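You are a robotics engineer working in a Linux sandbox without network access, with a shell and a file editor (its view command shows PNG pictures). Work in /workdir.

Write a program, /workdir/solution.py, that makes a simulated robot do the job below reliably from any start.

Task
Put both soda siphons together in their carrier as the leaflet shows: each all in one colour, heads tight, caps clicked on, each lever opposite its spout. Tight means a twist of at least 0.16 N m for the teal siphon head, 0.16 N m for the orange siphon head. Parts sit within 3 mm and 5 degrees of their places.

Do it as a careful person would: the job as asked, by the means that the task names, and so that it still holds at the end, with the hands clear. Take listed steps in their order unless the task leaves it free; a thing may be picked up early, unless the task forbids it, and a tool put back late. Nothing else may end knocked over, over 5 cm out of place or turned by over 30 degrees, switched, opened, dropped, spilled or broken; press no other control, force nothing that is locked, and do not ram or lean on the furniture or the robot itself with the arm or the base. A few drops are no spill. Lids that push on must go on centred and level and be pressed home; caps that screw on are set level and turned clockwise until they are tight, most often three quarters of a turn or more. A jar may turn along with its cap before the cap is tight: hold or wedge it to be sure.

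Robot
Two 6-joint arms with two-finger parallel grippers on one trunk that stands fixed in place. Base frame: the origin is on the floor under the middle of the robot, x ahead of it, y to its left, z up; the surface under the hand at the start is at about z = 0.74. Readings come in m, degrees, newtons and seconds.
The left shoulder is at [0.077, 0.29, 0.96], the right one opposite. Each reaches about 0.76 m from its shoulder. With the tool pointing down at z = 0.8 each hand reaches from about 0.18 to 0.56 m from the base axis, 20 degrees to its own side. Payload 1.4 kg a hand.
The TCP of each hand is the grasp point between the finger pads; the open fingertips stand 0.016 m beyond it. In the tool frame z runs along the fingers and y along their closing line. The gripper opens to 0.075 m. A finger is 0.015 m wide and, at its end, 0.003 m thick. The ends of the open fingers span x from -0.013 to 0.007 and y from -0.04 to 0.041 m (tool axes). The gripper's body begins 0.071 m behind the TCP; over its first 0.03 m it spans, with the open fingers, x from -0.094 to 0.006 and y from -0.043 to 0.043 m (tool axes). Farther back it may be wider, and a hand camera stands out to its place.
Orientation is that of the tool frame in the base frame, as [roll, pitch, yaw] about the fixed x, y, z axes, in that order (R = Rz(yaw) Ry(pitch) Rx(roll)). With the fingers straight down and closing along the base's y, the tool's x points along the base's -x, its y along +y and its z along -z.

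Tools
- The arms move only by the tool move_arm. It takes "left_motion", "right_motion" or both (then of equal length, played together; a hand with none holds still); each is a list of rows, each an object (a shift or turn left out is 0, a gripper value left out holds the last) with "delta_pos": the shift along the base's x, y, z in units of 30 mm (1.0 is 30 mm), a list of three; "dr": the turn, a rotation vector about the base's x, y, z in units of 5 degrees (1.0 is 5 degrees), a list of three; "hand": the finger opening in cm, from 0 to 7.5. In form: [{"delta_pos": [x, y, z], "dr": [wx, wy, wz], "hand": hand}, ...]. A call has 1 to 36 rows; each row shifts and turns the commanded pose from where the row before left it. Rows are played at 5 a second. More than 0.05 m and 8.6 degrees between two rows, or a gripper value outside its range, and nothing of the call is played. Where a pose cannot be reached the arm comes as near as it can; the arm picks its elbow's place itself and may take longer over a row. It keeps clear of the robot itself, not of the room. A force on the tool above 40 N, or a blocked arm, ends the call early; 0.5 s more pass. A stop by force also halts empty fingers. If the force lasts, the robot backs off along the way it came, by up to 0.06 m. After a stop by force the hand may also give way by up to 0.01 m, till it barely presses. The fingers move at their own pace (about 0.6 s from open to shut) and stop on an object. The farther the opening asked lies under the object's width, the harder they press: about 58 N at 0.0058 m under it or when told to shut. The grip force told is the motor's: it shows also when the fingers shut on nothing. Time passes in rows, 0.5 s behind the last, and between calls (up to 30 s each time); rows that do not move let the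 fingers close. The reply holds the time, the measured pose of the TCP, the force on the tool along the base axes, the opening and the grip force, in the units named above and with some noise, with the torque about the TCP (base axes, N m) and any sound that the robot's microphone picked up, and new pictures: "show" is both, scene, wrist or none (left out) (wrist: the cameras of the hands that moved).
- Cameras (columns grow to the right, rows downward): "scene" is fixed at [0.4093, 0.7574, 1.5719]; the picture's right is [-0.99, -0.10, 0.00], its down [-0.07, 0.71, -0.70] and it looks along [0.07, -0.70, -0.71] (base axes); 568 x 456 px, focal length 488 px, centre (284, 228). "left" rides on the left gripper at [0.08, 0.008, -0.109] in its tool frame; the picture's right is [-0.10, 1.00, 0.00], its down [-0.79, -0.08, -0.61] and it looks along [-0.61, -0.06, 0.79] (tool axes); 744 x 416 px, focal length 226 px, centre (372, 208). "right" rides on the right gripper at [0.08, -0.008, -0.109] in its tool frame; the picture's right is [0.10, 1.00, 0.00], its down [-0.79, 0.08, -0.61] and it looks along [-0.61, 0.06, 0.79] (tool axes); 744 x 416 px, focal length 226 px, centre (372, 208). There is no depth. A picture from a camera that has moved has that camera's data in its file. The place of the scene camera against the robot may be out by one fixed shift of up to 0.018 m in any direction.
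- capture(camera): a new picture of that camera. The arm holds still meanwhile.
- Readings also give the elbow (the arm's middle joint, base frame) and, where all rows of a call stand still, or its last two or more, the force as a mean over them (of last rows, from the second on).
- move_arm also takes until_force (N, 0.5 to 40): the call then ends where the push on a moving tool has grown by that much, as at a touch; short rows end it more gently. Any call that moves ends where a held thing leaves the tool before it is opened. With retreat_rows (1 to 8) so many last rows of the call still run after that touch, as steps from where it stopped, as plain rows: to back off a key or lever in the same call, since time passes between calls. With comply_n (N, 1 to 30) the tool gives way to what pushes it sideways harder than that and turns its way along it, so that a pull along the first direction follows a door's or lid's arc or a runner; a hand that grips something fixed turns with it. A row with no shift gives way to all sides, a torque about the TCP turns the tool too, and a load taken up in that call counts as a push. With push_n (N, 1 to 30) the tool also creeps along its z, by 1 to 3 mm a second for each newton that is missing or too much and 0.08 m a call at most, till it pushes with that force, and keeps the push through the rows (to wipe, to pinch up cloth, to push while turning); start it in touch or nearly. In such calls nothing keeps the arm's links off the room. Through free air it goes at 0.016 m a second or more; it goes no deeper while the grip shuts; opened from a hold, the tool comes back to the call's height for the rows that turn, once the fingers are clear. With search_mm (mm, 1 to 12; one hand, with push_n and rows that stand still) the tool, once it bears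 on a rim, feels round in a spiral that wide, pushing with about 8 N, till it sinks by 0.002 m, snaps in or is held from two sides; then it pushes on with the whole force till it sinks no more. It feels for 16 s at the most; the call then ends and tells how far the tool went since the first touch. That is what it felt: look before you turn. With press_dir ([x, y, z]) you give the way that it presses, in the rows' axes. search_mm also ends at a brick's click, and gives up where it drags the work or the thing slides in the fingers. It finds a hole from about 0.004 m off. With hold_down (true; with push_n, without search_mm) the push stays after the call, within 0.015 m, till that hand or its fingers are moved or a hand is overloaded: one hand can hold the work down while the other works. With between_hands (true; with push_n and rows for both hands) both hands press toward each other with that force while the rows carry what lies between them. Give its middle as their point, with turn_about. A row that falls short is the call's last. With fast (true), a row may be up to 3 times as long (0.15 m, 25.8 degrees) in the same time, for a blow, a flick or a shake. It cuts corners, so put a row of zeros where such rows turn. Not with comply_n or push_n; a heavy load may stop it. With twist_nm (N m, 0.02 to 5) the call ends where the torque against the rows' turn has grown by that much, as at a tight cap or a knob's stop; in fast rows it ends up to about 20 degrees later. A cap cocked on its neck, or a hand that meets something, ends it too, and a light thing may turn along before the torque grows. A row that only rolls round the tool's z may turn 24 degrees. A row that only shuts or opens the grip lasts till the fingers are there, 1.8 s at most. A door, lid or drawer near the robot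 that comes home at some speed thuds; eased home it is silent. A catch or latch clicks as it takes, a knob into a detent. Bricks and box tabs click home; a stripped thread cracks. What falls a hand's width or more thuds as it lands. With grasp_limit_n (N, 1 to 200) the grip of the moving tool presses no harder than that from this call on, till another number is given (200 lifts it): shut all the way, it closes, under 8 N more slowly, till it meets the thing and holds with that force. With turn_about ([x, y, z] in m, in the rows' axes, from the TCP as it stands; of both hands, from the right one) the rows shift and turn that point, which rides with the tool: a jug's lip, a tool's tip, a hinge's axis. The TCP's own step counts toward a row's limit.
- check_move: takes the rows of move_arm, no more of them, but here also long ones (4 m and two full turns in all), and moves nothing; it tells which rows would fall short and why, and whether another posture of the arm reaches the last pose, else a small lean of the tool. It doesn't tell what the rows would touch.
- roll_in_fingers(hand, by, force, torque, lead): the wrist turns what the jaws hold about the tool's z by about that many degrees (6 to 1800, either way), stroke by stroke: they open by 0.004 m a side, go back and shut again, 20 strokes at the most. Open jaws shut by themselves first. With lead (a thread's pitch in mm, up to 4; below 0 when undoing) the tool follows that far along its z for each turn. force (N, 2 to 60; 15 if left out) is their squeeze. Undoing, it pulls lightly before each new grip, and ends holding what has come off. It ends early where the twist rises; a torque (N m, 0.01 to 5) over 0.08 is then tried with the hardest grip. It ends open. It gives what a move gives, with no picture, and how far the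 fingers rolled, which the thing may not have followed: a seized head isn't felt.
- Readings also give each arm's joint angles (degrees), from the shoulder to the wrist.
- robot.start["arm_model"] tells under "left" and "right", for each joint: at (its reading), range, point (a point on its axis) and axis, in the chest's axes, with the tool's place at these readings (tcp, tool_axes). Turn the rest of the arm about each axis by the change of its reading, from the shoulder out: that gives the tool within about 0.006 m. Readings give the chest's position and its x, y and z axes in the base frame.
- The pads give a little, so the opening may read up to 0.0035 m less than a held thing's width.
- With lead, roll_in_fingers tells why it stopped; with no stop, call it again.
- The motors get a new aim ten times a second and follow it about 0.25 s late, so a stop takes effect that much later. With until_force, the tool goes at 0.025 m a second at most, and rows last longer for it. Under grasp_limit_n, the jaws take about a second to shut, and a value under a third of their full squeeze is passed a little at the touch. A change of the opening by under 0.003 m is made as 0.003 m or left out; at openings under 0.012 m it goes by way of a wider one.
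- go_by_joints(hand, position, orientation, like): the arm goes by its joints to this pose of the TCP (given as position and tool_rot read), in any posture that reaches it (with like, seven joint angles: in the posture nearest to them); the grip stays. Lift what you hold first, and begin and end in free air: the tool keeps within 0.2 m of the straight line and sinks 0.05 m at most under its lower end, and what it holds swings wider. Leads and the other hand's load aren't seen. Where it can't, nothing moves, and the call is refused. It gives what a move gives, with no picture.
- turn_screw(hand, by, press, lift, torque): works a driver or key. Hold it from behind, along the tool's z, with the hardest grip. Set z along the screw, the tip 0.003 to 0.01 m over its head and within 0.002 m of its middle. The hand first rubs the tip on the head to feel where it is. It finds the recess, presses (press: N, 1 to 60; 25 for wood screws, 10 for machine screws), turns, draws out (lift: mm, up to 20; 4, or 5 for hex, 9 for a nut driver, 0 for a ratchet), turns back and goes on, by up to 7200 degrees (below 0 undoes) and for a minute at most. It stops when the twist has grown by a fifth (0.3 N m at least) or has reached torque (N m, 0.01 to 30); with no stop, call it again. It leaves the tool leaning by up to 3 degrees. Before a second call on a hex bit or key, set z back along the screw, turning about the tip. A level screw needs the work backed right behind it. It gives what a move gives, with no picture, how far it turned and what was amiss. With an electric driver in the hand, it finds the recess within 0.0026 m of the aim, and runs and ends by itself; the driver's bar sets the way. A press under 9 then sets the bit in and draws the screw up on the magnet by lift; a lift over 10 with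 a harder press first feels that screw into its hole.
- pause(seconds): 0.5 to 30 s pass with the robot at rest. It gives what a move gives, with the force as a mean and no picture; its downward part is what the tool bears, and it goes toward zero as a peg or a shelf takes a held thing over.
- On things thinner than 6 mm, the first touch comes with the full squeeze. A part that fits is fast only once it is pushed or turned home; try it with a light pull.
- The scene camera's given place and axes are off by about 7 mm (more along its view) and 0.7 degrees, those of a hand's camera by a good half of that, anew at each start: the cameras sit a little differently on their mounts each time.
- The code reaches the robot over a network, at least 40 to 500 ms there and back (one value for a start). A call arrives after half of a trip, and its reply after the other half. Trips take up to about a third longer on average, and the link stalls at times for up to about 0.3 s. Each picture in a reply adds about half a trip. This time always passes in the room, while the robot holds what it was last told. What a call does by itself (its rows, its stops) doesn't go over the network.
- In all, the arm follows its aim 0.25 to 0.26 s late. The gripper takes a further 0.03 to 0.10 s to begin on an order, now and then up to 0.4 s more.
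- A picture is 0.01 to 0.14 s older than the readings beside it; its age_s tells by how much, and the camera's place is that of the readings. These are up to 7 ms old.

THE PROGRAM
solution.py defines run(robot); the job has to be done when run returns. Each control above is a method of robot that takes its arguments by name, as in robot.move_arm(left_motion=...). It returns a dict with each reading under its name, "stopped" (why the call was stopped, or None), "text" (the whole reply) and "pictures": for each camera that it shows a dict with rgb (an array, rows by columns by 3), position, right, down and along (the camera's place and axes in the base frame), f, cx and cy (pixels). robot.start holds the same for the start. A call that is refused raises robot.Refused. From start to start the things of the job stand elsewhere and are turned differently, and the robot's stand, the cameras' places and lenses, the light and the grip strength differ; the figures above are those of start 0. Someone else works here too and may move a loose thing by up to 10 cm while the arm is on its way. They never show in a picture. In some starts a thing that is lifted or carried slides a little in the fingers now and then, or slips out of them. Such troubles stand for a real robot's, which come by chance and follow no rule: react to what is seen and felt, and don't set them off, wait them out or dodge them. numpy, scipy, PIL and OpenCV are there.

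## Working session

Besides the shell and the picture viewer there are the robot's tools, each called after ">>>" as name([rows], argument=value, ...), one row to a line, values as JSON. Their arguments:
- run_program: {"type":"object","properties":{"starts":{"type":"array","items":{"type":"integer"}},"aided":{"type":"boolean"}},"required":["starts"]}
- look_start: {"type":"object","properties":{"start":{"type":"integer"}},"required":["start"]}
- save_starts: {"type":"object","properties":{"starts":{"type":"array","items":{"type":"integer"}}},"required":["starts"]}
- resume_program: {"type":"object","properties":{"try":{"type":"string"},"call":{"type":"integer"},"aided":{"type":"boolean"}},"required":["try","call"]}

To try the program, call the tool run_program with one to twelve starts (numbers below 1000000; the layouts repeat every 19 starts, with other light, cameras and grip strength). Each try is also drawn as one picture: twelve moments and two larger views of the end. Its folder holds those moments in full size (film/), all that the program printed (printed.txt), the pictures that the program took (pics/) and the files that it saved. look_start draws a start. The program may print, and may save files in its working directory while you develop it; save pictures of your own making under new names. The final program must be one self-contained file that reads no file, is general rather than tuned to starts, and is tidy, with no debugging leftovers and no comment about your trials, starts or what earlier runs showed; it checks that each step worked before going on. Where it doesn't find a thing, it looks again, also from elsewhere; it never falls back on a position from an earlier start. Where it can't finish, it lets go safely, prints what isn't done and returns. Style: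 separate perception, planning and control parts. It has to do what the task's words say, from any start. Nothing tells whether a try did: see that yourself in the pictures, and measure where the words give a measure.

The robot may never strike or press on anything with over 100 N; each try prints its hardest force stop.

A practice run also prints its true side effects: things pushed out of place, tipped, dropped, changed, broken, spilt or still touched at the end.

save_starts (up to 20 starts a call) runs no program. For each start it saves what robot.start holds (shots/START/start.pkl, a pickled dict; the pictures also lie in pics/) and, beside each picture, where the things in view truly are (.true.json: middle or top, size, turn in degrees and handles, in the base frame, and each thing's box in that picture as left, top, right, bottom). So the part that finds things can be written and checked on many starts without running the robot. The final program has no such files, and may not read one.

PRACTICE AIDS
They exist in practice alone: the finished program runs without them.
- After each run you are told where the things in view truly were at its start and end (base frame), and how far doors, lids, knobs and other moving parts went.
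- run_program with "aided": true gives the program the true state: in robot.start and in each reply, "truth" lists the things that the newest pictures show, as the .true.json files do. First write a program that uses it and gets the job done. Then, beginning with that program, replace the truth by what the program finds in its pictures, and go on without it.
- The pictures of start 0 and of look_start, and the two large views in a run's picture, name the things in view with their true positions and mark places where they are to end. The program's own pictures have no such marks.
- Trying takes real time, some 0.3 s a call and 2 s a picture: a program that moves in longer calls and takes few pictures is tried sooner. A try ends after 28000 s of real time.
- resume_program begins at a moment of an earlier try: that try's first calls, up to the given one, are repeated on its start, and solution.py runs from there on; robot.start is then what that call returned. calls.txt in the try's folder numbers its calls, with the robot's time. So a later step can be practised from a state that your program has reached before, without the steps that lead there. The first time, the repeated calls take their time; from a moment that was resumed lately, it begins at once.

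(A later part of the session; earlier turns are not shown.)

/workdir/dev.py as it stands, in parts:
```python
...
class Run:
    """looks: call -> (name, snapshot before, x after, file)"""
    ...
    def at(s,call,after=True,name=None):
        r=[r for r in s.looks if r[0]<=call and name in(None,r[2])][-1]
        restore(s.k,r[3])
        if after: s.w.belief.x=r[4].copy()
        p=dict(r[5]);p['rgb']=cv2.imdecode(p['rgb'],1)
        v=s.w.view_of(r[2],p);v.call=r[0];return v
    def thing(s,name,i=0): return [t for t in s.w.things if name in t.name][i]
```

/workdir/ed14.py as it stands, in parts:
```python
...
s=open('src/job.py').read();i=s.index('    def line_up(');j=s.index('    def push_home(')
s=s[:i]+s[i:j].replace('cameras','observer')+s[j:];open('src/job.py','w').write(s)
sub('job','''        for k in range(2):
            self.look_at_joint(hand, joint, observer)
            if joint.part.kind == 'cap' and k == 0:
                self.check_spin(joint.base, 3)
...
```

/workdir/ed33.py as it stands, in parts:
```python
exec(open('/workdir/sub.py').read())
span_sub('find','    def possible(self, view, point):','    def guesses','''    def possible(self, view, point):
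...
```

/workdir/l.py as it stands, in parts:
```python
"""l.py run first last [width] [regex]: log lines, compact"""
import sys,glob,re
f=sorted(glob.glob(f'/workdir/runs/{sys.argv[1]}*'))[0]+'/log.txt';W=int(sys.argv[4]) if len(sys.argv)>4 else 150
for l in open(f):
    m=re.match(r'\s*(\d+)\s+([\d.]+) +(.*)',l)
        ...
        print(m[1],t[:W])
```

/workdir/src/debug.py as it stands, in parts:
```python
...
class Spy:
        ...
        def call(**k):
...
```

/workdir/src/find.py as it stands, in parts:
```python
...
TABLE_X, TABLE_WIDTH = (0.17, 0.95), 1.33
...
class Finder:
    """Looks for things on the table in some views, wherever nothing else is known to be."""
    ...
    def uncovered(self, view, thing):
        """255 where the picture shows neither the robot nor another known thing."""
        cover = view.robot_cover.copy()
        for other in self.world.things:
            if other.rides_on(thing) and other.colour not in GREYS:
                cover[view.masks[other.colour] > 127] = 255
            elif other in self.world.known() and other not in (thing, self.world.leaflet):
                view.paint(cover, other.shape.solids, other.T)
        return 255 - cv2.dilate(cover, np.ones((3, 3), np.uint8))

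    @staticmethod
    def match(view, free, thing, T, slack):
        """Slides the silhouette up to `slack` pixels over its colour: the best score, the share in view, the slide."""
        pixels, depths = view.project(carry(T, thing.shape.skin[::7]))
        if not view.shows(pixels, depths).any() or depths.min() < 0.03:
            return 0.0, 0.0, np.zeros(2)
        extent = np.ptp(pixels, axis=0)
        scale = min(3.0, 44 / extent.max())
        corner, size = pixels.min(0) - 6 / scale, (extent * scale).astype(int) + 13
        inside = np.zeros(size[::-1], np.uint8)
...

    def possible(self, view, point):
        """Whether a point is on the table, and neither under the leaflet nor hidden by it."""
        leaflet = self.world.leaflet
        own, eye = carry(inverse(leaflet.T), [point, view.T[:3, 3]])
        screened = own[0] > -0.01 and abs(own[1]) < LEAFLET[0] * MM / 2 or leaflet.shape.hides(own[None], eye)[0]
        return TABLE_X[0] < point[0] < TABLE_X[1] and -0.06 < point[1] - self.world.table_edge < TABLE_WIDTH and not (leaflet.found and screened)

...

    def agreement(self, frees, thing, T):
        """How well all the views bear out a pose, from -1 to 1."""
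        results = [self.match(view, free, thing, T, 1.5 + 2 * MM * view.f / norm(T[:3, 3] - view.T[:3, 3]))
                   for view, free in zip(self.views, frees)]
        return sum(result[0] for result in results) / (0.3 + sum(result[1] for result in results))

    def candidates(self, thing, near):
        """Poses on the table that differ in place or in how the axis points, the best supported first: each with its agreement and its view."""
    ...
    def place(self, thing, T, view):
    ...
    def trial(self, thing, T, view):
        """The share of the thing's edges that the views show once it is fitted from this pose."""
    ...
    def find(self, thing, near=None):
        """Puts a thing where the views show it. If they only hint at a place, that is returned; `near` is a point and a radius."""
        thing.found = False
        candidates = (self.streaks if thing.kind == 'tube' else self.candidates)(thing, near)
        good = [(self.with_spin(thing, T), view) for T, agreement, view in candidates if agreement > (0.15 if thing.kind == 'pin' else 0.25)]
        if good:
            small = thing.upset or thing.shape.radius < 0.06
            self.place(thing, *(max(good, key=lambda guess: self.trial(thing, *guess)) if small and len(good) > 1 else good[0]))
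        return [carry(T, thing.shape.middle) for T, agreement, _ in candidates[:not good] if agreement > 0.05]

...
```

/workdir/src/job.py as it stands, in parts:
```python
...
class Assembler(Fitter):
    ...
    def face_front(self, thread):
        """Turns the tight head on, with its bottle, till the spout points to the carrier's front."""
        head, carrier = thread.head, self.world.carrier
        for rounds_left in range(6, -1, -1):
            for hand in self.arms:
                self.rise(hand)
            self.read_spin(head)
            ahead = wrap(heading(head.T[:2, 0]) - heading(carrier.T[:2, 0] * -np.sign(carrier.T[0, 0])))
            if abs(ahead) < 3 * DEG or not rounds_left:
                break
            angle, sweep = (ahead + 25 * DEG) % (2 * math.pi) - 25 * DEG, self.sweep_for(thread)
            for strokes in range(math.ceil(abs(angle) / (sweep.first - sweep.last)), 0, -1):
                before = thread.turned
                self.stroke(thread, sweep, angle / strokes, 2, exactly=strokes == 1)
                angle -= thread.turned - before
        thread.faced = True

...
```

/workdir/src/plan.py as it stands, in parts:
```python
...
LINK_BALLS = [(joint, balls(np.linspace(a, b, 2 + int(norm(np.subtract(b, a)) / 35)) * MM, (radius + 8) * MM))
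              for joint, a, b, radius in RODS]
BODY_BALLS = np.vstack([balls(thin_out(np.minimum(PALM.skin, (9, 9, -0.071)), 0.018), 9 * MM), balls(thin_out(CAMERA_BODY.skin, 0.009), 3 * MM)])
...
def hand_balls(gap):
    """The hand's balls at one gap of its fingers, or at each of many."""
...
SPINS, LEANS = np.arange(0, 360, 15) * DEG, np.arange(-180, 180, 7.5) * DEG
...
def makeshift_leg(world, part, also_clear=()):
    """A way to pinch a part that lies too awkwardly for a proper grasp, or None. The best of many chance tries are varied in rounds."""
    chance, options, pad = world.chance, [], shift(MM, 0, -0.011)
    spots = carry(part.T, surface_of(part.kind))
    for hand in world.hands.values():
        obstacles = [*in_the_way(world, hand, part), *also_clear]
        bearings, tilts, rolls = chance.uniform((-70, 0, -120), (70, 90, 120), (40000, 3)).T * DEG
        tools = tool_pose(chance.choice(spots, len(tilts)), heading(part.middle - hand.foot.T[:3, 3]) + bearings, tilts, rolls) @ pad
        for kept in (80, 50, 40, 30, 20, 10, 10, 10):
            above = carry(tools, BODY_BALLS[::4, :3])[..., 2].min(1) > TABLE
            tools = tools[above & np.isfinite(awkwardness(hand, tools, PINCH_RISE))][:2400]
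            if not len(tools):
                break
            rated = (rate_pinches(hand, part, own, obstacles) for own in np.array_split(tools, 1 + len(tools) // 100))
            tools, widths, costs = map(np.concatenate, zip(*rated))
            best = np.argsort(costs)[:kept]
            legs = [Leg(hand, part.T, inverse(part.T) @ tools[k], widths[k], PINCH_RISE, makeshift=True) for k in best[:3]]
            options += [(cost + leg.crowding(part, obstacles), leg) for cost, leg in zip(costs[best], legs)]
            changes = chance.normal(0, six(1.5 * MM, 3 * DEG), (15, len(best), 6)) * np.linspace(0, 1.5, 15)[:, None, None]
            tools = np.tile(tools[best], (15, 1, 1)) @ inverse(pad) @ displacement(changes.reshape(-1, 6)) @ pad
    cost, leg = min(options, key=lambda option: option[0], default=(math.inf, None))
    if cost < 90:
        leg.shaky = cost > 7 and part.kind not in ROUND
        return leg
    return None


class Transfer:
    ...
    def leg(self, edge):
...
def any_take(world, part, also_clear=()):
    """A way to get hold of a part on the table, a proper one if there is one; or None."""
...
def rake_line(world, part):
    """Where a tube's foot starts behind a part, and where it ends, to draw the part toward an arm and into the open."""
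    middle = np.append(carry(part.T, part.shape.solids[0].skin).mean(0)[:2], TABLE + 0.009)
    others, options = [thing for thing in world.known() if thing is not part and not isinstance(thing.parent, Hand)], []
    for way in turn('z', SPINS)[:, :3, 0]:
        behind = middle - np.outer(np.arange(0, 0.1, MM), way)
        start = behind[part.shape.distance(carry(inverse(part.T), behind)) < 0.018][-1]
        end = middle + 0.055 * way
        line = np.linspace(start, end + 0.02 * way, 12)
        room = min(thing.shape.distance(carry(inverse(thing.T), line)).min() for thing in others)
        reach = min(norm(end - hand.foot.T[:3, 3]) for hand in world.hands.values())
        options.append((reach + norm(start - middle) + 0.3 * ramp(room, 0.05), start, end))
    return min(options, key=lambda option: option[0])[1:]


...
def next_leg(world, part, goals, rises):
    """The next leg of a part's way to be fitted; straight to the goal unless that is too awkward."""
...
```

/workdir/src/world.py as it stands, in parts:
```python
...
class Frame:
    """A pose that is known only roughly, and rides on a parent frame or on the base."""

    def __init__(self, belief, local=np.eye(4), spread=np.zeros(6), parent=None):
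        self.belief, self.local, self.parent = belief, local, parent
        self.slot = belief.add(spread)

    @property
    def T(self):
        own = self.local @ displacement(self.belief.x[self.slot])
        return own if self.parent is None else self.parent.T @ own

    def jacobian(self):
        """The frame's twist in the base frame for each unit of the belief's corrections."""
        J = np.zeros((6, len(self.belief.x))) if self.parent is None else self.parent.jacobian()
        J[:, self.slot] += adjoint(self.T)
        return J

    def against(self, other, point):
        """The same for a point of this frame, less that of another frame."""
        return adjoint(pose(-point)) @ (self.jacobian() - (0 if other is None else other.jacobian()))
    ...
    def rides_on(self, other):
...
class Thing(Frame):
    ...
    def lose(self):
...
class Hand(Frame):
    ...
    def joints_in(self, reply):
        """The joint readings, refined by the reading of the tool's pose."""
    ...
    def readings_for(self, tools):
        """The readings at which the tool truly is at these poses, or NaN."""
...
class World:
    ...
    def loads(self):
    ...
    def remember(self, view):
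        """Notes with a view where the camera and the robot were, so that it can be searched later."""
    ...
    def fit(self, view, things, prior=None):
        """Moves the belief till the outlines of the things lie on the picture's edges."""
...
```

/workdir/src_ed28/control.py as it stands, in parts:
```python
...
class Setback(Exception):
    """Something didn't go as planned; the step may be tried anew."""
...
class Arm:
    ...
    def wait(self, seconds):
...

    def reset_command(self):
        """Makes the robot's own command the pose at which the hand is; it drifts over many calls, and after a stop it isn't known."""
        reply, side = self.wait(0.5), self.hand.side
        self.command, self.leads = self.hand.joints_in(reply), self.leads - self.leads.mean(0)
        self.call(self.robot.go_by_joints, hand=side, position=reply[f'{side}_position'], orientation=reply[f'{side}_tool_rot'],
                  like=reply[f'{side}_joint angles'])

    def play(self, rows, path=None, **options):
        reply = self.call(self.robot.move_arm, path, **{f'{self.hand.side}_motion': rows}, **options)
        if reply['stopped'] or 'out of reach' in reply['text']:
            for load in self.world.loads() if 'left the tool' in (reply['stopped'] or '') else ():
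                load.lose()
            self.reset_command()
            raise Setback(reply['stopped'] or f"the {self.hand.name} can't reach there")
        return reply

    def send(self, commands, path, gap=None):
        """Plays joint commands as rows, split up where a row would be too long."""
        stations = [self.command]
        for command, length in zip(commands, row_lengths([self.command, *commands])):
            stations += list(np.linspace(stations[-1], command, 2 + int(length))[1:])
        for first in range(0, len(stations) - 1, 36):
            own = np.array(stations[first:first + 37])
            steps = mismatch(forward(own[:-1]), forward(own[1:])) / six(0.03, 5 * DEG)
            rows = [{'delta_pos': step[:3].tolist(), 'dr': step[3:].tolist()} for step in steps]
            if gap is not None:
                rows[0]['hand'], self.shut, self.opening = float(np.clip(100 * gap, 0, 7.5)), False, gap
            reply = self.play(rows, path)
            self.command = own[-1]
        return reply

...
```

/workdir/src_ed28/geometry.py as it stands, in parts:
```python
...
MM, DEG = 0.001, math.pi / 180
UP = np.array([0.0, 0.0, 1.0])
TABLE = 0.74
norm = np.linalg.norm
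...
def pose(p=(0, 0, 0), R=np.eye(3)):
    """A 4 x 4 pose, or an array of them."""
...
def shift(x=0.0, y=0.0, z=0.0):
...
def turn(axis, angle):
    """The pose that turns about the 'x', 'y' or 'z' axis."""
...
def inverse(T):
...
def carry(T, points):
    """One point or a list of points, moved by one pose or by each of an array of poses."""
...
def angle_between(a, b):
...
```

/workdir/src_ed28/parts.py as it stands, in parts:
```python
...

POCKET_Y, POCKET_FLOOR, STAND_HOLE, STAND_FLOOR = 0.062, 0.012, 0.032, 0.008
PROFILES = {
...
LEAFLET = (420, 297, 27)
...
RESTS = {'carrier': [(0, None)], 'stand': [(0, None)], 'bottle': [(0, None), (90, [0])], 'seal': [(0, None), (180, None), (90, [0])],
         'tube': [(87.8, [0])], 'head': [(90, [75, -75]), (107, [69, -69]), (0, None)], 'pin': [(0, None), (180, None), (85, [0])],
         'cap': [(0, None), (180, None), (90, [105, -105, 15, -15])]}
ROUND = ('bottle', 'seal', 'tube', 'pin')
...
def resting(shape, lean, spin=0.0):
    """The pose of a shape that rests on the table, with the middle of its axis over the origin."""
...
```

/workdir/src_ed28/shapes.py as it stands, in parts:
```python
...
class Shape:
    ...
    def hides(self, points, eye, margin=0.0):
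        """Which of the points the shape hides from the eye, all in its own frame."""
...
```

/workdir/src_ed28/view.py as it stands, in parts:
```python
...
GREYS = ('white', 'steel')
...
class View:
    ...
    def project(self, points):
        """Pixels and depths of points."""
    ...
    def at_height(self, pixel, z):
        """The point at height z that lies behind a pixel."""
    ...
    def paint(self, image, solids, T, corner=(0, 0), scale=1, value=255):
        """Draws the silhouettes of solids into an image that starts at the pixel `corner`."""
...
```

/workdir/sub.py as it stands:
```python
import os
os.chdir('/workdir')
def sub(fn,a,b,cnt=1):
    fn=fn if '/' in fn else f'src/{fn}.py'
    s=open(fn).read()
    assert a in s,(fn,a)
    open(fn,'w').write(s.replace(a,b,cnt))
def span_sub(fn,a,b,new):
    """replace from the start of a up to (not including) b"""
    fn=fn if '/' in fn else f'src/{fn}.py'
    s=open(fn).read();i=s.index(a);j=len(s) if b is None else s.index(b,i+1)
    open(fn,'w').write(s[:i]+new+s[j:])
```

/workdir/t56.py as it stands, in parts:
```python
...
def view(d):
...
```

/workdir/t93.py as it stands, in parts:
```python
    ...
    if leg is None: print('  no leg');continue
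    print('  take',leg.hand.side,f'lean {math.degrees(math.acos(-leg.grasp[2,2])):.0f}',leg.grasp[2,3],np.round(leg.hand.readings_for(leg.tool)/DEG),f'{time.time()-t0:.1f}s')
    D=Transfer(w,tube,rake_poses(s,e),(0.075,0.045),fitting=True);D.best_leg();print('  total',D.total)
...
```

```bash
cd /workdir && python3 l.py 037_start397 280 910 170 "STEP|SETBACK|STROKE|RESPUN|TEXT|take|set_down|OFFSET|confirmed|sweep|recover" | cut -c1-170
```

```text
294 TEXT ['stopped in row 7 (right hand): the held thing left the tool; the commanded pose is now the measured one']
296 STEP fit teal head
296 recover 
305 take teal head right lean 90 at [0.3 -0.19 0.76] q [44. 38. 110. 56. 1. 83.]
324 OFFSET [1.4 1.0 19.0 0 -0.2 0] +- [0.2 0.2 0.1 0.2 0.2 0.2]
328 OFFSET [0.1 -0.1 13.3 -0.2 0.2 0.0] +- [0.2 0.2 0.1 0.2 0.2 0.2]
339 confirmed True [-0.1 -0.6 0.5 0 -0.1 0] []
339 STEP tighten teal head
340 sweep left 10 -85.0
351 STROKE 95 push 8 Mz 0.08 turned 95 height 153.6 spin -154 []
360 STROKE 95 push 8 Mz 0.12 turned 191 height 152.7 spin 109 []
369 STROKE 95 push 8 Mz 0.09 turned 286 height 151.8 spin 14 []
379 STROKE 95 push 8 Mz 0.12 turned 382 height 151.1 spin -82 []
387 STROKE 95 push 8 Mz 0.07 turned 478 height 150.3 spin -177 []
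396 STROKE 95 push 8 Mz 0.12 turned 573 height 149.6 spin 88 []
404 STROKE 95 push 8 Mz 0.07 turned 668 height 148.8 spin -7 []
412 STROKE 95 push 8 Mz 0.11 turned 764 height 148.0 spin -103 []
420 STROKE 95 push 8 Mz 0.07 turned 859 height 147.4 spin 161 []
428 STROKE 95 push 8 Mz 0.08 turned 954 height 146.5 spin 66 []
438 STROKE 95 push 8 Mz 0.07 turned 1050 height 145.8 spin -29 []
447 STROKE 95 push 20 Mz 0.13 turned 1145 height 145.1 spin -125 []
455 STROKE 95 push 20 Mz 0.26 turned 1240 height 145.0 spin 139 []
463 STROKE 95 push 20 Mz 0.20 turned 1335 height 145.0 spin 44 []
463 STEP face_front teal head
467 RESPUN teal head 0 now 134.9 False []
469 RESPUN teal head 0 now 135.0 False []
471 RESPUN teal head 26.6 now 161.7 True []
471 sweep left 10 -85.0
482 STROKE 84 push 2 Mz 0.16 turned 1420 height 145.0 spin -12 []
491 STROKE 84 push 2 Mz 0.10 turned 1503 height 145.0 spin -96 []
500 STROKE 84 push 2 Mz 0.11 turned 1588 height 145.0 spin 179 []
504 RESPUN teal head 2.8 now -87.7 True []
504 STEP fit orange head
504 take orange head right lean 90 at [0.26 -0.49 0.76] q [-21. 21. 135. 27. -2. 90.]
522 OFFSET [-1.2 0.7 18.7 0.3 -0.2 0.0] +- [0.2 0.1 0.1 0.2 0.2 0.2]
528 OFFSET [-0.3 -0.2 12.0 0.4 0.1 0] +- [0.2 0.1 0.1 0.2 0.2 0.2]
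537 confirmed True [0.4 0.8 -0.1 0.3 -0.3 0.0] []
537 STEP tighten orange head
538 sweep right 65.0 -25.0
549 STROKE 90 push 8 Mz 0.10 turned 90 height 153.3 spin 0 []
558 STROKE 90 push 8 Mz 0.13 turned 180 height 152.7 spin -91 []
567 STROKE 90 push 8 Mz 0.11 turned 271 height 151.2 spin 178 []
577 STROKE 90 push 8 Mz 0.15 turned 361 height 150.6 spin 88 []
586 STROKE 90 push 8 Mz 0.12 turned 451 height 149.6 spin -2 []
595 STROKE 90 push 8 Mz 0.16 turned 541 height 149.2 spin -92 []
604 STROKE 90 push 8 Mz 0.14 turned 631 height 148.5 spin 178 []
613 STROKE 90 push 8 Mz 0.07 turned 722 height 147.8 spin 87 []
621 STROKE 90 push 8 Mz 0.12 turned 812 height 147.2 spin -3 []
629 STROKE 90 push 8 Mz 0.11 turned 903 height 146.5 spin -93 []
638 STROKE 90 push 8 Mz 0.08 turned 993 height 145.8 spin 177 []
646 STROKE 90 push 20 Mz 0.17 turned 1083 height 145.1 spin 87 []
654 STROKE 90 push 20 Mz 0.20 turned 1173 height 145.0 spin -3 []
663 STROKE 90 push 20 Mz 0.25 turned 1263 height 144.8 spin -93 []
671 STROKE 90 push 20 Mz 0.22 turned 1353 height 144.8 spin 176 []
671 STEP face_front orange head
675 RESPUN orange head 0.4 now -93.2 True []
675 STEP fit brass pin
675 take brass pin right lean 38 at [0.39 0.02 0.74] q [44. 36. 113. -4. -1. 0.]
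696 OFFSET [-0.2 -3.4 26.1 -0.6 0.5 0.0] +- [0.2 0.2 0.2 0.3 0.4 0.2]
706 OFFSET [-0.3 0.5 24.2 0.4 0.1 0] +- [0.2 0.2 0.2 0.3 0.3 0.2]
712 OFFSET [-0.4 0.3 15.3 -0.7 1.1 0.0] +- [0.2 0.2 0.2 0.3 0.4 0.1]
718 confirmed True [0.4 0.5 -0.7 0 0 0] []
718 STEP fit brass pin
722 TEXT ["right hand out of reach, approached as far as the arm can: row 28 (row 28: the arm would meet the robot's body; short by 0.009 m and 1.0 degrees)"]
724 SETBACK the right hand can't reach there
724 STEP fit brass pin
724 recover 
732 take brass pin right lean 97 at [0.26 -0.19 0.75] q [21. 33. 125. 37. 6. -29.]
744 set_down brass pin right lean 98 at [0.31 06 0.75] q [46. 50. 89. 56. -5. 14.]
756 take brass pin left lean 83 at [0.31 06 0.75] q [-64. 59. 67. 54. 3. -56.]
777 OFFSET [-2.6 -0.7 29.8 0 -0.5 0] +- [0.2 0.2 0.2 0.5 0.4 0.2]
784 OFFSET [0.2 -0.1 24.5 -0.1 -0.3 0] +- [0.2 0.2 0.2 0.4 0.4 0.2]
788 OFFSET [-0.1 -0.1 14.6 -0.2 1.0 0.0] +- [0.2 0.2 0.2 0.5 0.4 0.2]
794 confirmed True [-0.4 -0.1 -0.7 0 -0.1 0] []
794 STEP fit teal cap
797 RESPUN teal cap -0.2 now -59.9 True []
797 take teal cap right lean 38 at [0.52 -0.36 0.74] q [-13. 48. 94. 20. 29. 53.]
801 SETBACK the teal cap isn't where it was
801 STEP fit teal cap
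801 recover 
812 RESPUN teal cap 0.1 now -53.4 True []
812 take teal cap right lean 38 at [0.5 -0.29 0.74] q [-5. 43. 102. 15. 29. 51.]
833 RESPUN teal head 0.4 now -87.1 True []
833 RESPUN teal cap 0 now -87.6 False []
833 OFFSET [-3.3 -1.6 16.7 0.1 0.1 -0.5] +- [0.2 0.2 0.2 0.3 0.4 0.2]
838 RESPUN teal head -0.2 now -87.5 True []
838 RESPUN teal cap 0 now -87.1 False []
838 OFFSET [0.5 -1.0 13.8 -0.1 -0.5 0.4] +- [0.2 0.2 0.2 0.3 0.4 0.2]
841 RESPUN teal head 0.2 now -87.2 True []
841 RESPUN teal cap 0 now -86.9 False []
841 OFFSET [0 -0.1 12.9 0.2 -0.5 0.3] +- [0.2 0.2 0.1 0.3 0.4 0.2]
846 RESPUN teal head -0.2 now -87.5 True []
846 RESPUN teal cap 0 now -86.9 False []
846 OFFSET [-0.2 -0.2 4.6 0.7 -1.4 0.5] +- [0.2 0.1 0.1 0.3 0.4 0.1]
848 TEXT ['heard: snap']
853 confirmed True [0 0.1 -0.3 0.3 0 0.5] []
853 RESPUN teal cap -1.0 now -88.0 False []
853 STEP fit orange cap
856 RESPUN orange cap -0.4 now -127.7 True []
856 take orange cap right lean 30 at [0.44 -0.47 0.74] q [-23. 36. 114. 2. -2. 0.]
876 RESPUN orange head 0.2 now -93.1 True []
876 RESPUN orange cap 0 now -93.2 False []
876 OFFSET [2.1 -0.6 17.8 0.2 -0.1 -0.1] +- [0.2 0.2 0.2 0.3 0.4 0.1]
885 RESPUN orange head 0.2 now -92.9 True []
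885 RESPUN orange cap 0 now -93.1 False []
885 OFFSET [-0.5 0.9 12.3 0.1 0 -0.3] +- [0.2 0.2 0.2 0.3 0.4 0.1]
891 RESPUN orange head -0.2 now -93.1 True []
891 RESPUN orange cap 0 now -92.8 False []
891 OFFSET [-0.2 0.2 13.1 0 -0.4 0.3] +- [0.2 0.1 0.1 0.3 0.4 0.1]
895 RESPUN orange head 0.2 now -92.9 True []
895 RESPUN orange cap 0 now -92.8 False []
895 OFFSET [0.2 0.3 3.9 0.3 -1.1 0.0] +- [0.2 0.1 0.1 0.3 0.4 0.1]
897 TEXT ['heard: snap']
902 confirmed True [-0.2 -0.1 -0.5 0 -0.1 -0.1] []
902 RESPUN orange cap -0.3 now -93.2 False []
902 STEP leave
```

```bash
cd /workdir && grep -h "robot's body\|refused" runs/0*/log.txt | cut -c1-260 | sort | uniq | head -30; cat > t99.py <<'E'
exec(open('/workdir/dev.py').read())
def parts(h,q,gap):
    frames=h.frames(q[None]);out={}
    for n,(joint,own) in zip(['upper','fore','wristA','wristB','body','fingers'],[*LINK_BALLS,(6,BODY_BALLS),(6,hand_balls(gap)[len(BODY_BALLS):])]):
        p=carry(frames[0,joint],own[:,:3]);x,y,z=p.T
        d=np.max([x-0.17,abs(y)-0.45,z-0.885],0)-own[:,3];k=d.argmin()
        out[n]=(round(d[k]/MM),np.round(p[k],3).tolist())
    return out
for name,c,side in (('037_start383',636,'right'),('037_start397',722,'right')):
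    r=Run(name);r.at(c);h=r.w.hands[side]
    q=h.joints_in(r.calls[c][4]);print(name,np.round(q/DEG),parts(h,q,h.gap))
print(open('runs/037_start397/log.txt').read().split('STEP fit brass pin')[2][:900])
# the closest approaches to the stand in all calls of 037 that weren't stopped
res=[]
for d in sorted(glob.glob('runs/037_start*')):
    r=Run(d[5:]);r.at(30)
    for c,x in r.calls.items():
        if x[2]=='go_by_joints':
            h=r.w.hands[x[3]['hand']];q=h.joints_in(x[4]);P=parts(h,q,0.04);n=min(list(P)[1:],key=lambda n:P[n][0]);res.append((P[n][0],n,d[9:],c,np.round(q/DEG).tolist()))
for x in sorted(res)[:12]:print(x)
E
python3 t99.py
```

```text
 636 1186.5     SETBACK a move of the right hand was refused: it found no way there; nothing moved
 638 1190.6     SETBACK a move of the right hand was refused: it found no way there; nothing moved
 640 1194.7     SETBACK a move of the right hand was refused: it found no way there; nothing moved
 642 1198.8     SETBACK a move of the right hand was refused: it found no way there; nothing moved
 644 1203.1     SETBACK a move of the right hand was refused: it found no way there; nothing moved
 722 1309.9         TEXT ["right hand out of reach, approached as far as the arm can: row 28 (row 28: the arm would meet the robot's body; short by 0.009 m and 1.0 degrees)"]
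037_start383 [ 24.  17. 144.  28. -55. -68.] {'upper': (38, [0.092, -0.288, 0.979]), 'fore': (68, [0.28, -0.203, 1.001]), 'wristA': (46, [0.264, -0.211, 0.903]), 'wristB': (56, [0.268, -0.209, 0.929]), 'body': (-6, [0.167, -0.203, 0.807]), 'fingers': (61, [0.234, -0.291, 0.854])}
037_start397 [ 28. -31. 135.  57.   2.   6.] {'upper': (40, [0.055, -0.298, 0.981]), 'fore': (253, [0.167, -0.237, 1.186]), 'wristA': (159, [0.199, -0.221, 1.092]), 'wristB': (190, [0.191, -0.225, 1.117]), 'body': (115, [0.206, -0.269, 1.009]), 'fingers': (43, [0.213, -0.225, 0.928])}

 718 1300.3   search brass pin
 719 1300.3     look scene cam 0.2mm 0.00deg wcarrier:125/97 tbottle:39/99 bstand:102/99 thead:30/99 ocap:38/99 MISSED:brass pin
 720 1300.3     look left cam 0.1mm 0.00deg wcarrier:51/99 tbottle:92/99 obottle:141/99 bstand:189/99 thead:188/97 ohead:148/99 tcap:62/99 ocap:63/99 bpin:60/98 MISSED:brass pin
 721 1300.3     look right cam 0.1mm 0.05deg tbottle:92/88 thead:266/97 ohead:51/99 bpin:88/99 MISSED:brass pin
 721 1300.3     find brass pin [] None
 721 1300.3     watch right
 722 1309.9         TEXT ["right hand out of reach, approached as far as the arm can: row 28 (row 28: the arm would meet the robot's body; short by 0.009 m and 1.0 degrees)"]
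 724 1312.1       SETBACK the right hand can't reach there
 724 1312.1 
(8, 'body', 'start394', 561, [31.0, 11.0, 144.0, 29.0, -22.0, 97.0])
(10, 'body', 'start386', 794, [26.0, 7.0, 141.0, 1.0, -3.0, -10.0])
(18, 'wristA', 'start393', 526, [68.0, 68.0, 50.0, 55.0, -47.0, 96.0])
(22, 'body', 'start397', 317, [44.0, 32.0, 108.0, 65.0, 1.0, 83.0])
(27, 'wristA', 'start392', 175, [52.0, 23.0, 143.0, -38.0, 6.0, 4.0])
(28, 'body', 'start391', 767, [-17.0, -4.0, 148.0, 35.0, 21.0, 94.0])
(29, 'body', 'start386', 114, [54.0, 38.0, 97.0, 21.0, -1.0, -9.0])
(29, 'body', 'start395', 164, [32.0, 10.0, 145.0, -12.0, 11.0, 8.0])
(29, 'body', 'start397', 771, [-64.0, 55.0, 66.0, 60.0, 2.0, -56.0])
(30, 'body', 'start391', 829, [59.0, 47.0, 77.0, 46.0, -3.0, -13.0])
(30, 'body', 'start391', 907, [50.0, 32.0, 103.0, 43.0, -9.0, -94.0])
(30, 'body', 'start397', 746, [22.0, 25.0, 126.0, 45.0, 5.0, -30.0])
```

```bash
cd /workdir && cat > ed34.py <<'E'
exec(open('/workdir/sub.py').read())
span_sub('control','    def reset_command(self):','    def send(','''    def reset_command(self):
        """Makes the robot's own command the pose at which the hand is, as it drifts over many calls. Close to the stand that is refused."""
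        reply, side = self.wait(0.5), self.hand.side
        command = self.hand.joints_in(reply)
        with contextlib.suppress(Setback):
            self.call(self.robot.go_by_joints, hand=side, position=reply[f'{side}_position'], orientation=reply[f'{side}_tool_rot'],
                      like=reply[f'{side}_joint angles'])
            self.command, self.leads = command, self.leads - self.leads.mean(0)

    def play(self, rows, path=None, **options):
        reply = self.call(self.robot.move_arm, path, **{f'{self.hand.side}_motion': rows}, **options)
        if reply['stopped'] or 'out of reach' in reply['text']:
            for load in self.world.loads() if 'left the tool' in (reply['stopped'] or '') else ():
                load.lose()
            self.command = self.hand.reading
            self.reset_command()
            raise Setback(reply['stopped'] or f"the {self.hand.name} can't reach there")
        return reply

''')
sub('parts','POCKET_Y, POCKET_FLOOR, STAND_HOLE, STAND_FLOOR = 0.062, 0.012, 0.032, 0.008','POCKET_Y, POCKET_FLOOR, CARRIER_TOP, STAND_HOLE, STAND_FLOOR = 0.062, 0.012, 0.045, 0.032, 0.008')
sub('world','''    @property
    def lean(self):''','''    @property
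    def small(self):
        return self.shape.radius < 0.06

    @property
    def lean(self):''')
sub('find','''        """255 where the picture shows neither the robot nor another known thing."""
        cover = view.robot_cover.copy()
        for other in self.world.things:
            if other.rides_on(thing) and other.colour not in GREYS:
                cover[view.masks[other.colour] > 127] = 255
''','''        """255 where the picture shows neither the robot nor another known thing."""
        cover = view.robot_cover.copy()
        for other in self.world.things:
            if other is self.world.carrier and other.found and thing.upset and thing.small:
                cover |= self.bare_wood(view)
            elif other.rides_on(thing) and other.colour not in GREYS:
                cover[view.masks[other.colour] > 127] = 255
''')
sub('find','''    @staticmethod
    def match(''','''    def bare_wood(self, view):
        """255 where the carrier shows, and not something that has dropped on it."""
        carrier, wood = self.world.carrier, np.zeros_like(view.robot_cover)
        view.paint(wood, carrier.shape.solids, carrier.T)
        wood[view.masks['wood'] < 64] = 0
        return wood

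    @staticmethod
    def match(''')
span_sub('find','    def possible(self, view, point):','    def agreement','''    def possible(self, view, point, level):
        """Whether a thing at a point would rest on the table or the carrier, as its level says, and not under or behind the leaflet."""
        leaflet, carrier = self.world.leaflet, self.world.carrier
        own, eye = carry(inverse(leaflet.T), [point, view.T[:3, 3]])
        screened = own[0] > -0.01 and abs(own[1]) < LEAFLET[0] * MM / 2 or leaflet.shape.hides(own[None], eye)[0]
        on_carrier = carrier.found and (abs(carry(inverse(carrier.T), point)) < carrier.shape.skin.max(0) + 3 * MM)[:2].all()
        return (TABLE_X[0] < point[0] < TABLE_X[1] and -0.06 < point[1] - self.world.table_edge < TABLE_WIDTH
                and on_carrier == (level > 0) and not (leaflet.found and screened))

    def guesses(self, view, free, thing, near):
        """For each patch of the thing's colour and each way to rest, the poses that fit the patch best."""
        patches = cv2.morphologyEx((view.masks[thing.colour] & free > 127).astype(np.uint8), cv2.MORPH_CLOSE, np.ones((3, 3), np.uint8))
        _, _, stats, middles = cv2.connectedComponentsWithStats(patches)
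        rests, levels = RESTS[thing.kind][:None if thing.upset else 1], (0, CARRIER_TOP)[:1 + (thing.upset and thing.small)]
        for (_, _, width, height, area), pixel in zip(stats[1:], middles[1:]):
            for (lean, spins), level in itertools.product(rests, levels) if area >= 8 else ():
                rest = shift(z=level) @ resting(thing.shape, lean, spins[0] if spins else 0)
                spot = view.at_height(pixel, carry(rest, thing.shape.middle)[2])
                span = np.ptp(thing.shape.solids[0].skin, axis=0).mean() * view.f / view.project(spot)[1]
                if area < 0.1 * span ** 2 or not self.possible(view, spot, level) or near and norm(spot[:2] - near[0][:2]) > near[1]:
                    continue
                trials = []
                for yaw in range(0, 360, 15) if spins else range(0, 180, 6) if thing.kind in ('carrier', 'stand') else [0]:
                    T = shift(*spot[:2]) @ turn('z', yaw * DEG) @ rest
                    score, _, slide = self.match(view, free, thing, T, max(width, height, span) / 2)
                    trials.append((score, pose(view.at_height(pixel + slide, spot[2]) - spot) @ T))
                trials.sort(key=lambda trial: -trial[0])
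                yield from (T for score, T in trials[:4] if score > 0.03 and self.possible(view, carry(T, thing.shape.middle), level))

''')
sub('find','''            small = thing.upset or thing.shape.radius < 0.06
            self.place(thing, *(max(good, key=lambda guess: self.trial(thing, *guess)) if small and len(good) > 1 else good[0]))
''','''            doubtful = (thing.upset or thing.small) and len(good) > 1
            self.place(thing, *(max(good, key=lambda guess: self.trial(thing, *guess)) if doubtful else good[0]))
''')
sub('plan',"        leg.shaky = cost > 7 and part.kind not in ROUND\n","        leg.shaky = (cost > 7 or leg.hand.readings_for(leg.tool)[2] < 46 * DEG) and part.kind not in ROUND\n")
sub('plan',"    middle = np.append(carry(part.T, part.shape.solids[0].skin).mean(0)[:2], TABLE + 0.009)\n","""    body = carry(part.T, part.shape.solids[0].skin)
    middle = np.append(body.mean(0)[:2], body[:, 2].min() + 0.009)
""")
sub('job',"if abs(ahead) < 3 * DEG or not rounds_left","if abs(ahead) < (2.2 if rounds_left > 3 else 3) * DEG or not rounds_left")
E
python3 ed34.py && cat e15.py && cat > t95.py <<'E'
exec(open('/workdir/dev.py').read())
r=Run('037_start396');w=r.w
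for c in (183,184,185,187,189,191,193,211,213,215):
    v=r.at(c);v.T=v.camera.T;w.remember(v)
    seal=[s for s in w.seals if not s.found or c>211 and s.upset][0]
    t0=time.time();f=Finder(w,w.views[-5:]);seal.found=False
    C=f.candidates(seal,None);f.find(seal)
    print(c,[(f'{a:.2f}',round(angle_between(T[:3,2],UP)/DEG),np.round(carry(T,seal.shape.middle),3).tolist()) for T,a,_ in C[:2]],seal.found,np.round(seal.middle,3).tolist(),round(seal.lean/DEG),f'{time.time()-t0:.1f}')
for v in w.views[-4:]: w.fit(v,[seal])
l=any_take(w,seal);print(l.makeshift,l.hand.side,l.hand.readings_for(l.tool)/DEG)
l=next_leg(w,seal,w.bottles[0].T@shift(z=0.148)@turn('z',SPINS),(0.04,0.035));print(l and (l.makeshift,l.hand.side,l.hand.readings_for(l.tool)/DEG))
E
python3 t95.py
```

```text
def script(k):
    """raking, then taking the raked part and the lying tube; drops of caps and pins"""
    k.attempt(k.survey,False);w=k.world;lay=int(START)%19;ok=True
    part=max((*w.heads,*w.pins,*w.caps),key=lambda p:p.middle[0]);truth(k,part.kind)
    ok=any(k.attempt(k.clear_the_way,i>0 or not ok) for i in range(3))
    def move(part):
        def action():
            k.review([part]);truth(k,part.kind)
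            for _ in range(3):
                if part.parent not in k.arms: k.take_anyhow(part)
            k.put_aside(part);truth(k,part.kind);note('NOW',part.middle,part.T[:3,2])
        return action
    parts=[part,max(w.tubes,key=lambda t:t.lean)] if lay==14 else [w.caps[0],w.pins[0],w.seals[0]]
    for p in parts:
        ok=any(k.attempt(move(p),i>0 or not ok) for i in range(4))
183 [] False [0.599, 0.082, 0.908] 0 0.0
184 [('0.27', 90, [0.643, 0.159, 0.754]), ('0.26', 90, [0.646, 0.152, 0.754])] True [0.643, 0.16, 0.754] 90 0.5
185 [('0.27', 90, [0.642, 0.159, 0.754]), ('0.27', 90, [0.646, 0.152, 0.754])] True [0.642, 0.159, 0.754] 90 0.6
187 [('0.27', 90, [0.642, 0.159, 0.754]), ('0.27', 90, [0.646, 0.152, 0.754])] True [0.645, 0.152, 0.754] 90 0.6
189 [('0.34', 90, [0.603, 0.13, 0.798]), ('0.34', 90, [0.604, 0.13, 0.798])] True [0.607, 0.133, 0.792] 0 1.1
191 [('0.34', 90, [0.603, 0.13, 0.798]), ('0.34', 90, [0.604, 0.13, 0.798])] True [0.607, 0.133, 0.792] 0 1.0
193 [('0.26', 90, [0.6, 0.144, 0.798]), ('0.25', 90, [0.603, 0.141, 0.798])] True [0.603, 0.141, 0.798] 90 0.3
211 [('0.69', 90, [0.597, 0.136, 0.798]), ('0.68', 90, [0.598, 0.137, 0.798])] True [0.602, 0.134, 0.792] 0 0.7
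213 [('0.69', 0, [0.603, 0.135, 0.792]), ('0.67', 90, [0.597, 0.136, 0.798])] True [0.603, 0.135, 0.792] 0 1.6
215 [('0.76', 0, [0.605, 0.136, 0.792]), ('0.75', 180, [0.613, 0.134, 0.792])] True [0.605, 0.136, 0.792] 0 2.2
False left [ -5.98  58.96  64.55  29.64 -48.68 -56.97]
(False, 'left', array([ -5.98,  58.96,  64.55,  29.64, -48.68, -56.97]))
```

```bash
cd /workdir && ls && cat e15.py && cat build.py && wc -l src/*.py
```

```text
__pycache__
a.txt
b.txt
build.py
dev.json
dev.py
e1.py
e10.py
e11.py
e12.py
e13.py
e14.py
e15.py
e2.py
e3.py
e4.py
e5.py
e6.py
e7.py
e8.py
e9.py
ed1.py
ed10.py
ed11.py
ed12.py
ed13.py
ed14.py
ed15.py
ed16.py
ed17.py
ed18.py
ed19.py
ed2.py
ed20.py
ed21.py
ed22.py
ed23.py
ed24.py
ed25.py
ed26.py
ed26b.py
ed27.py
ed28.py
ed29.py
ed3.py
ed30.py
ed31.py
ed32.py
ed33.py
ed34.py
ed4.py
ed5.py
ed6.py
ed7.py
ed8.py
ed9.py
fitshape.py
g.py
l.py
lint.py
log.pkl
log.txt
mont.py
old
pics
ps.log
pulses.pkl
refit.py
reg.py
runs
shots
solution.py
src
src_ed28
start0
sub.py
t1.py
t10.py
t11.py
t12.py
t13.py
t14.py
t15.py
t16.py
t17.py
t18.py
t19.py
t2.py
t20.py
t21.py
t22.py
t23.py
t24.py
t25.py
t26.py
t27.py
t28.py
t29.py
t3.py
t30.py
t31.py
t32.py
t33.py
t34.py
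t35.py
t36.py
t37.py
t38.py
t39.py
t4.py
t40.py
t41.py
t42.py
t43.py
t44.py
t45.py
t46.py
t47.py
t48.py
t49.py
t5.py
t50.py
t51.py
t52.py
t53.py
t54.py
t55.py
t56.py
t57.py
t58.py
t59.py
t6.py
t60.py
t61.py
t62.py
t63.py
t64.py
t65.py
t66.py
t67.py
t68.py
t69.py
t7.py
t70.py
t71.py
t72.py
t73.py
t74.py
t75.py
t76.py
t77.py
t78.py
t79.py
t8.py
t80.py
t81.py
t82.py
t83.py
t84.py
t85.py
t86.py
t87.py
t88.py
t89.py
t9.py
t90.py
t91.py
t92.pkl
t92.py
t93.py
t94.py
t95.py
t96.py
t97.py
t98.py
t99.py
v
v.py
views0.pkl
def script(k):
    """raking, then taking the raked part and the lying tube; drops of caps and pins"""
    k.attempt(k.survey,False);w=k.world;lay=int(START)%19;ok=True
    part=max((*w.heads,*w.pins,*w.caps),key=lambda p:p.middle[0]);truth(k,part.kind)
    ok=any(k.attempt(k.clear_the_way,i>0 or not ok) for i in range(3))
    def move(part):
        def action():
            k.review([part]);truth(k,part.kind)
            for _ in range(3):
                if part.parent not in k.arms: k.take_anyhow(part)
            k.put_aside(part);truth(k,part.kind);note('NOW',part.middle,part.T[:3,2])
        return action
    parts=[part,max(w.tubes,key=lambda t:t.lean)] if lay==14 else [w.caps[0],w.pins[0],w.seals[0]]
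    for p in parts:
        ok=any(k.attempt(move(p),i>0 or not ok) for i in range(4))
import sys,json
N='geometry shapes parts view world find plan control job'.split()
final=sys.argv[1:]==['final']
if not final:
    N.append('debug');json.dump({a.split('=')[0]:a.split('=')[1] for a in sys.argv[1:]},open('/workdir/dev.json','w'))
open('/workdir/solution.py','w').write('\n\n'.join(open(f'/workdir/src/{n}.py').read() for n in N))
   211 src/control.py
   184 src/debug.py
   231 src/find.py
   185 src/geometry.py
   753 src/job.py
    69 src/parts.py
   496 src/plan.py
   139 src/shapes.py
   185 src/view.py
   463 src/world.py
  2916 total
```

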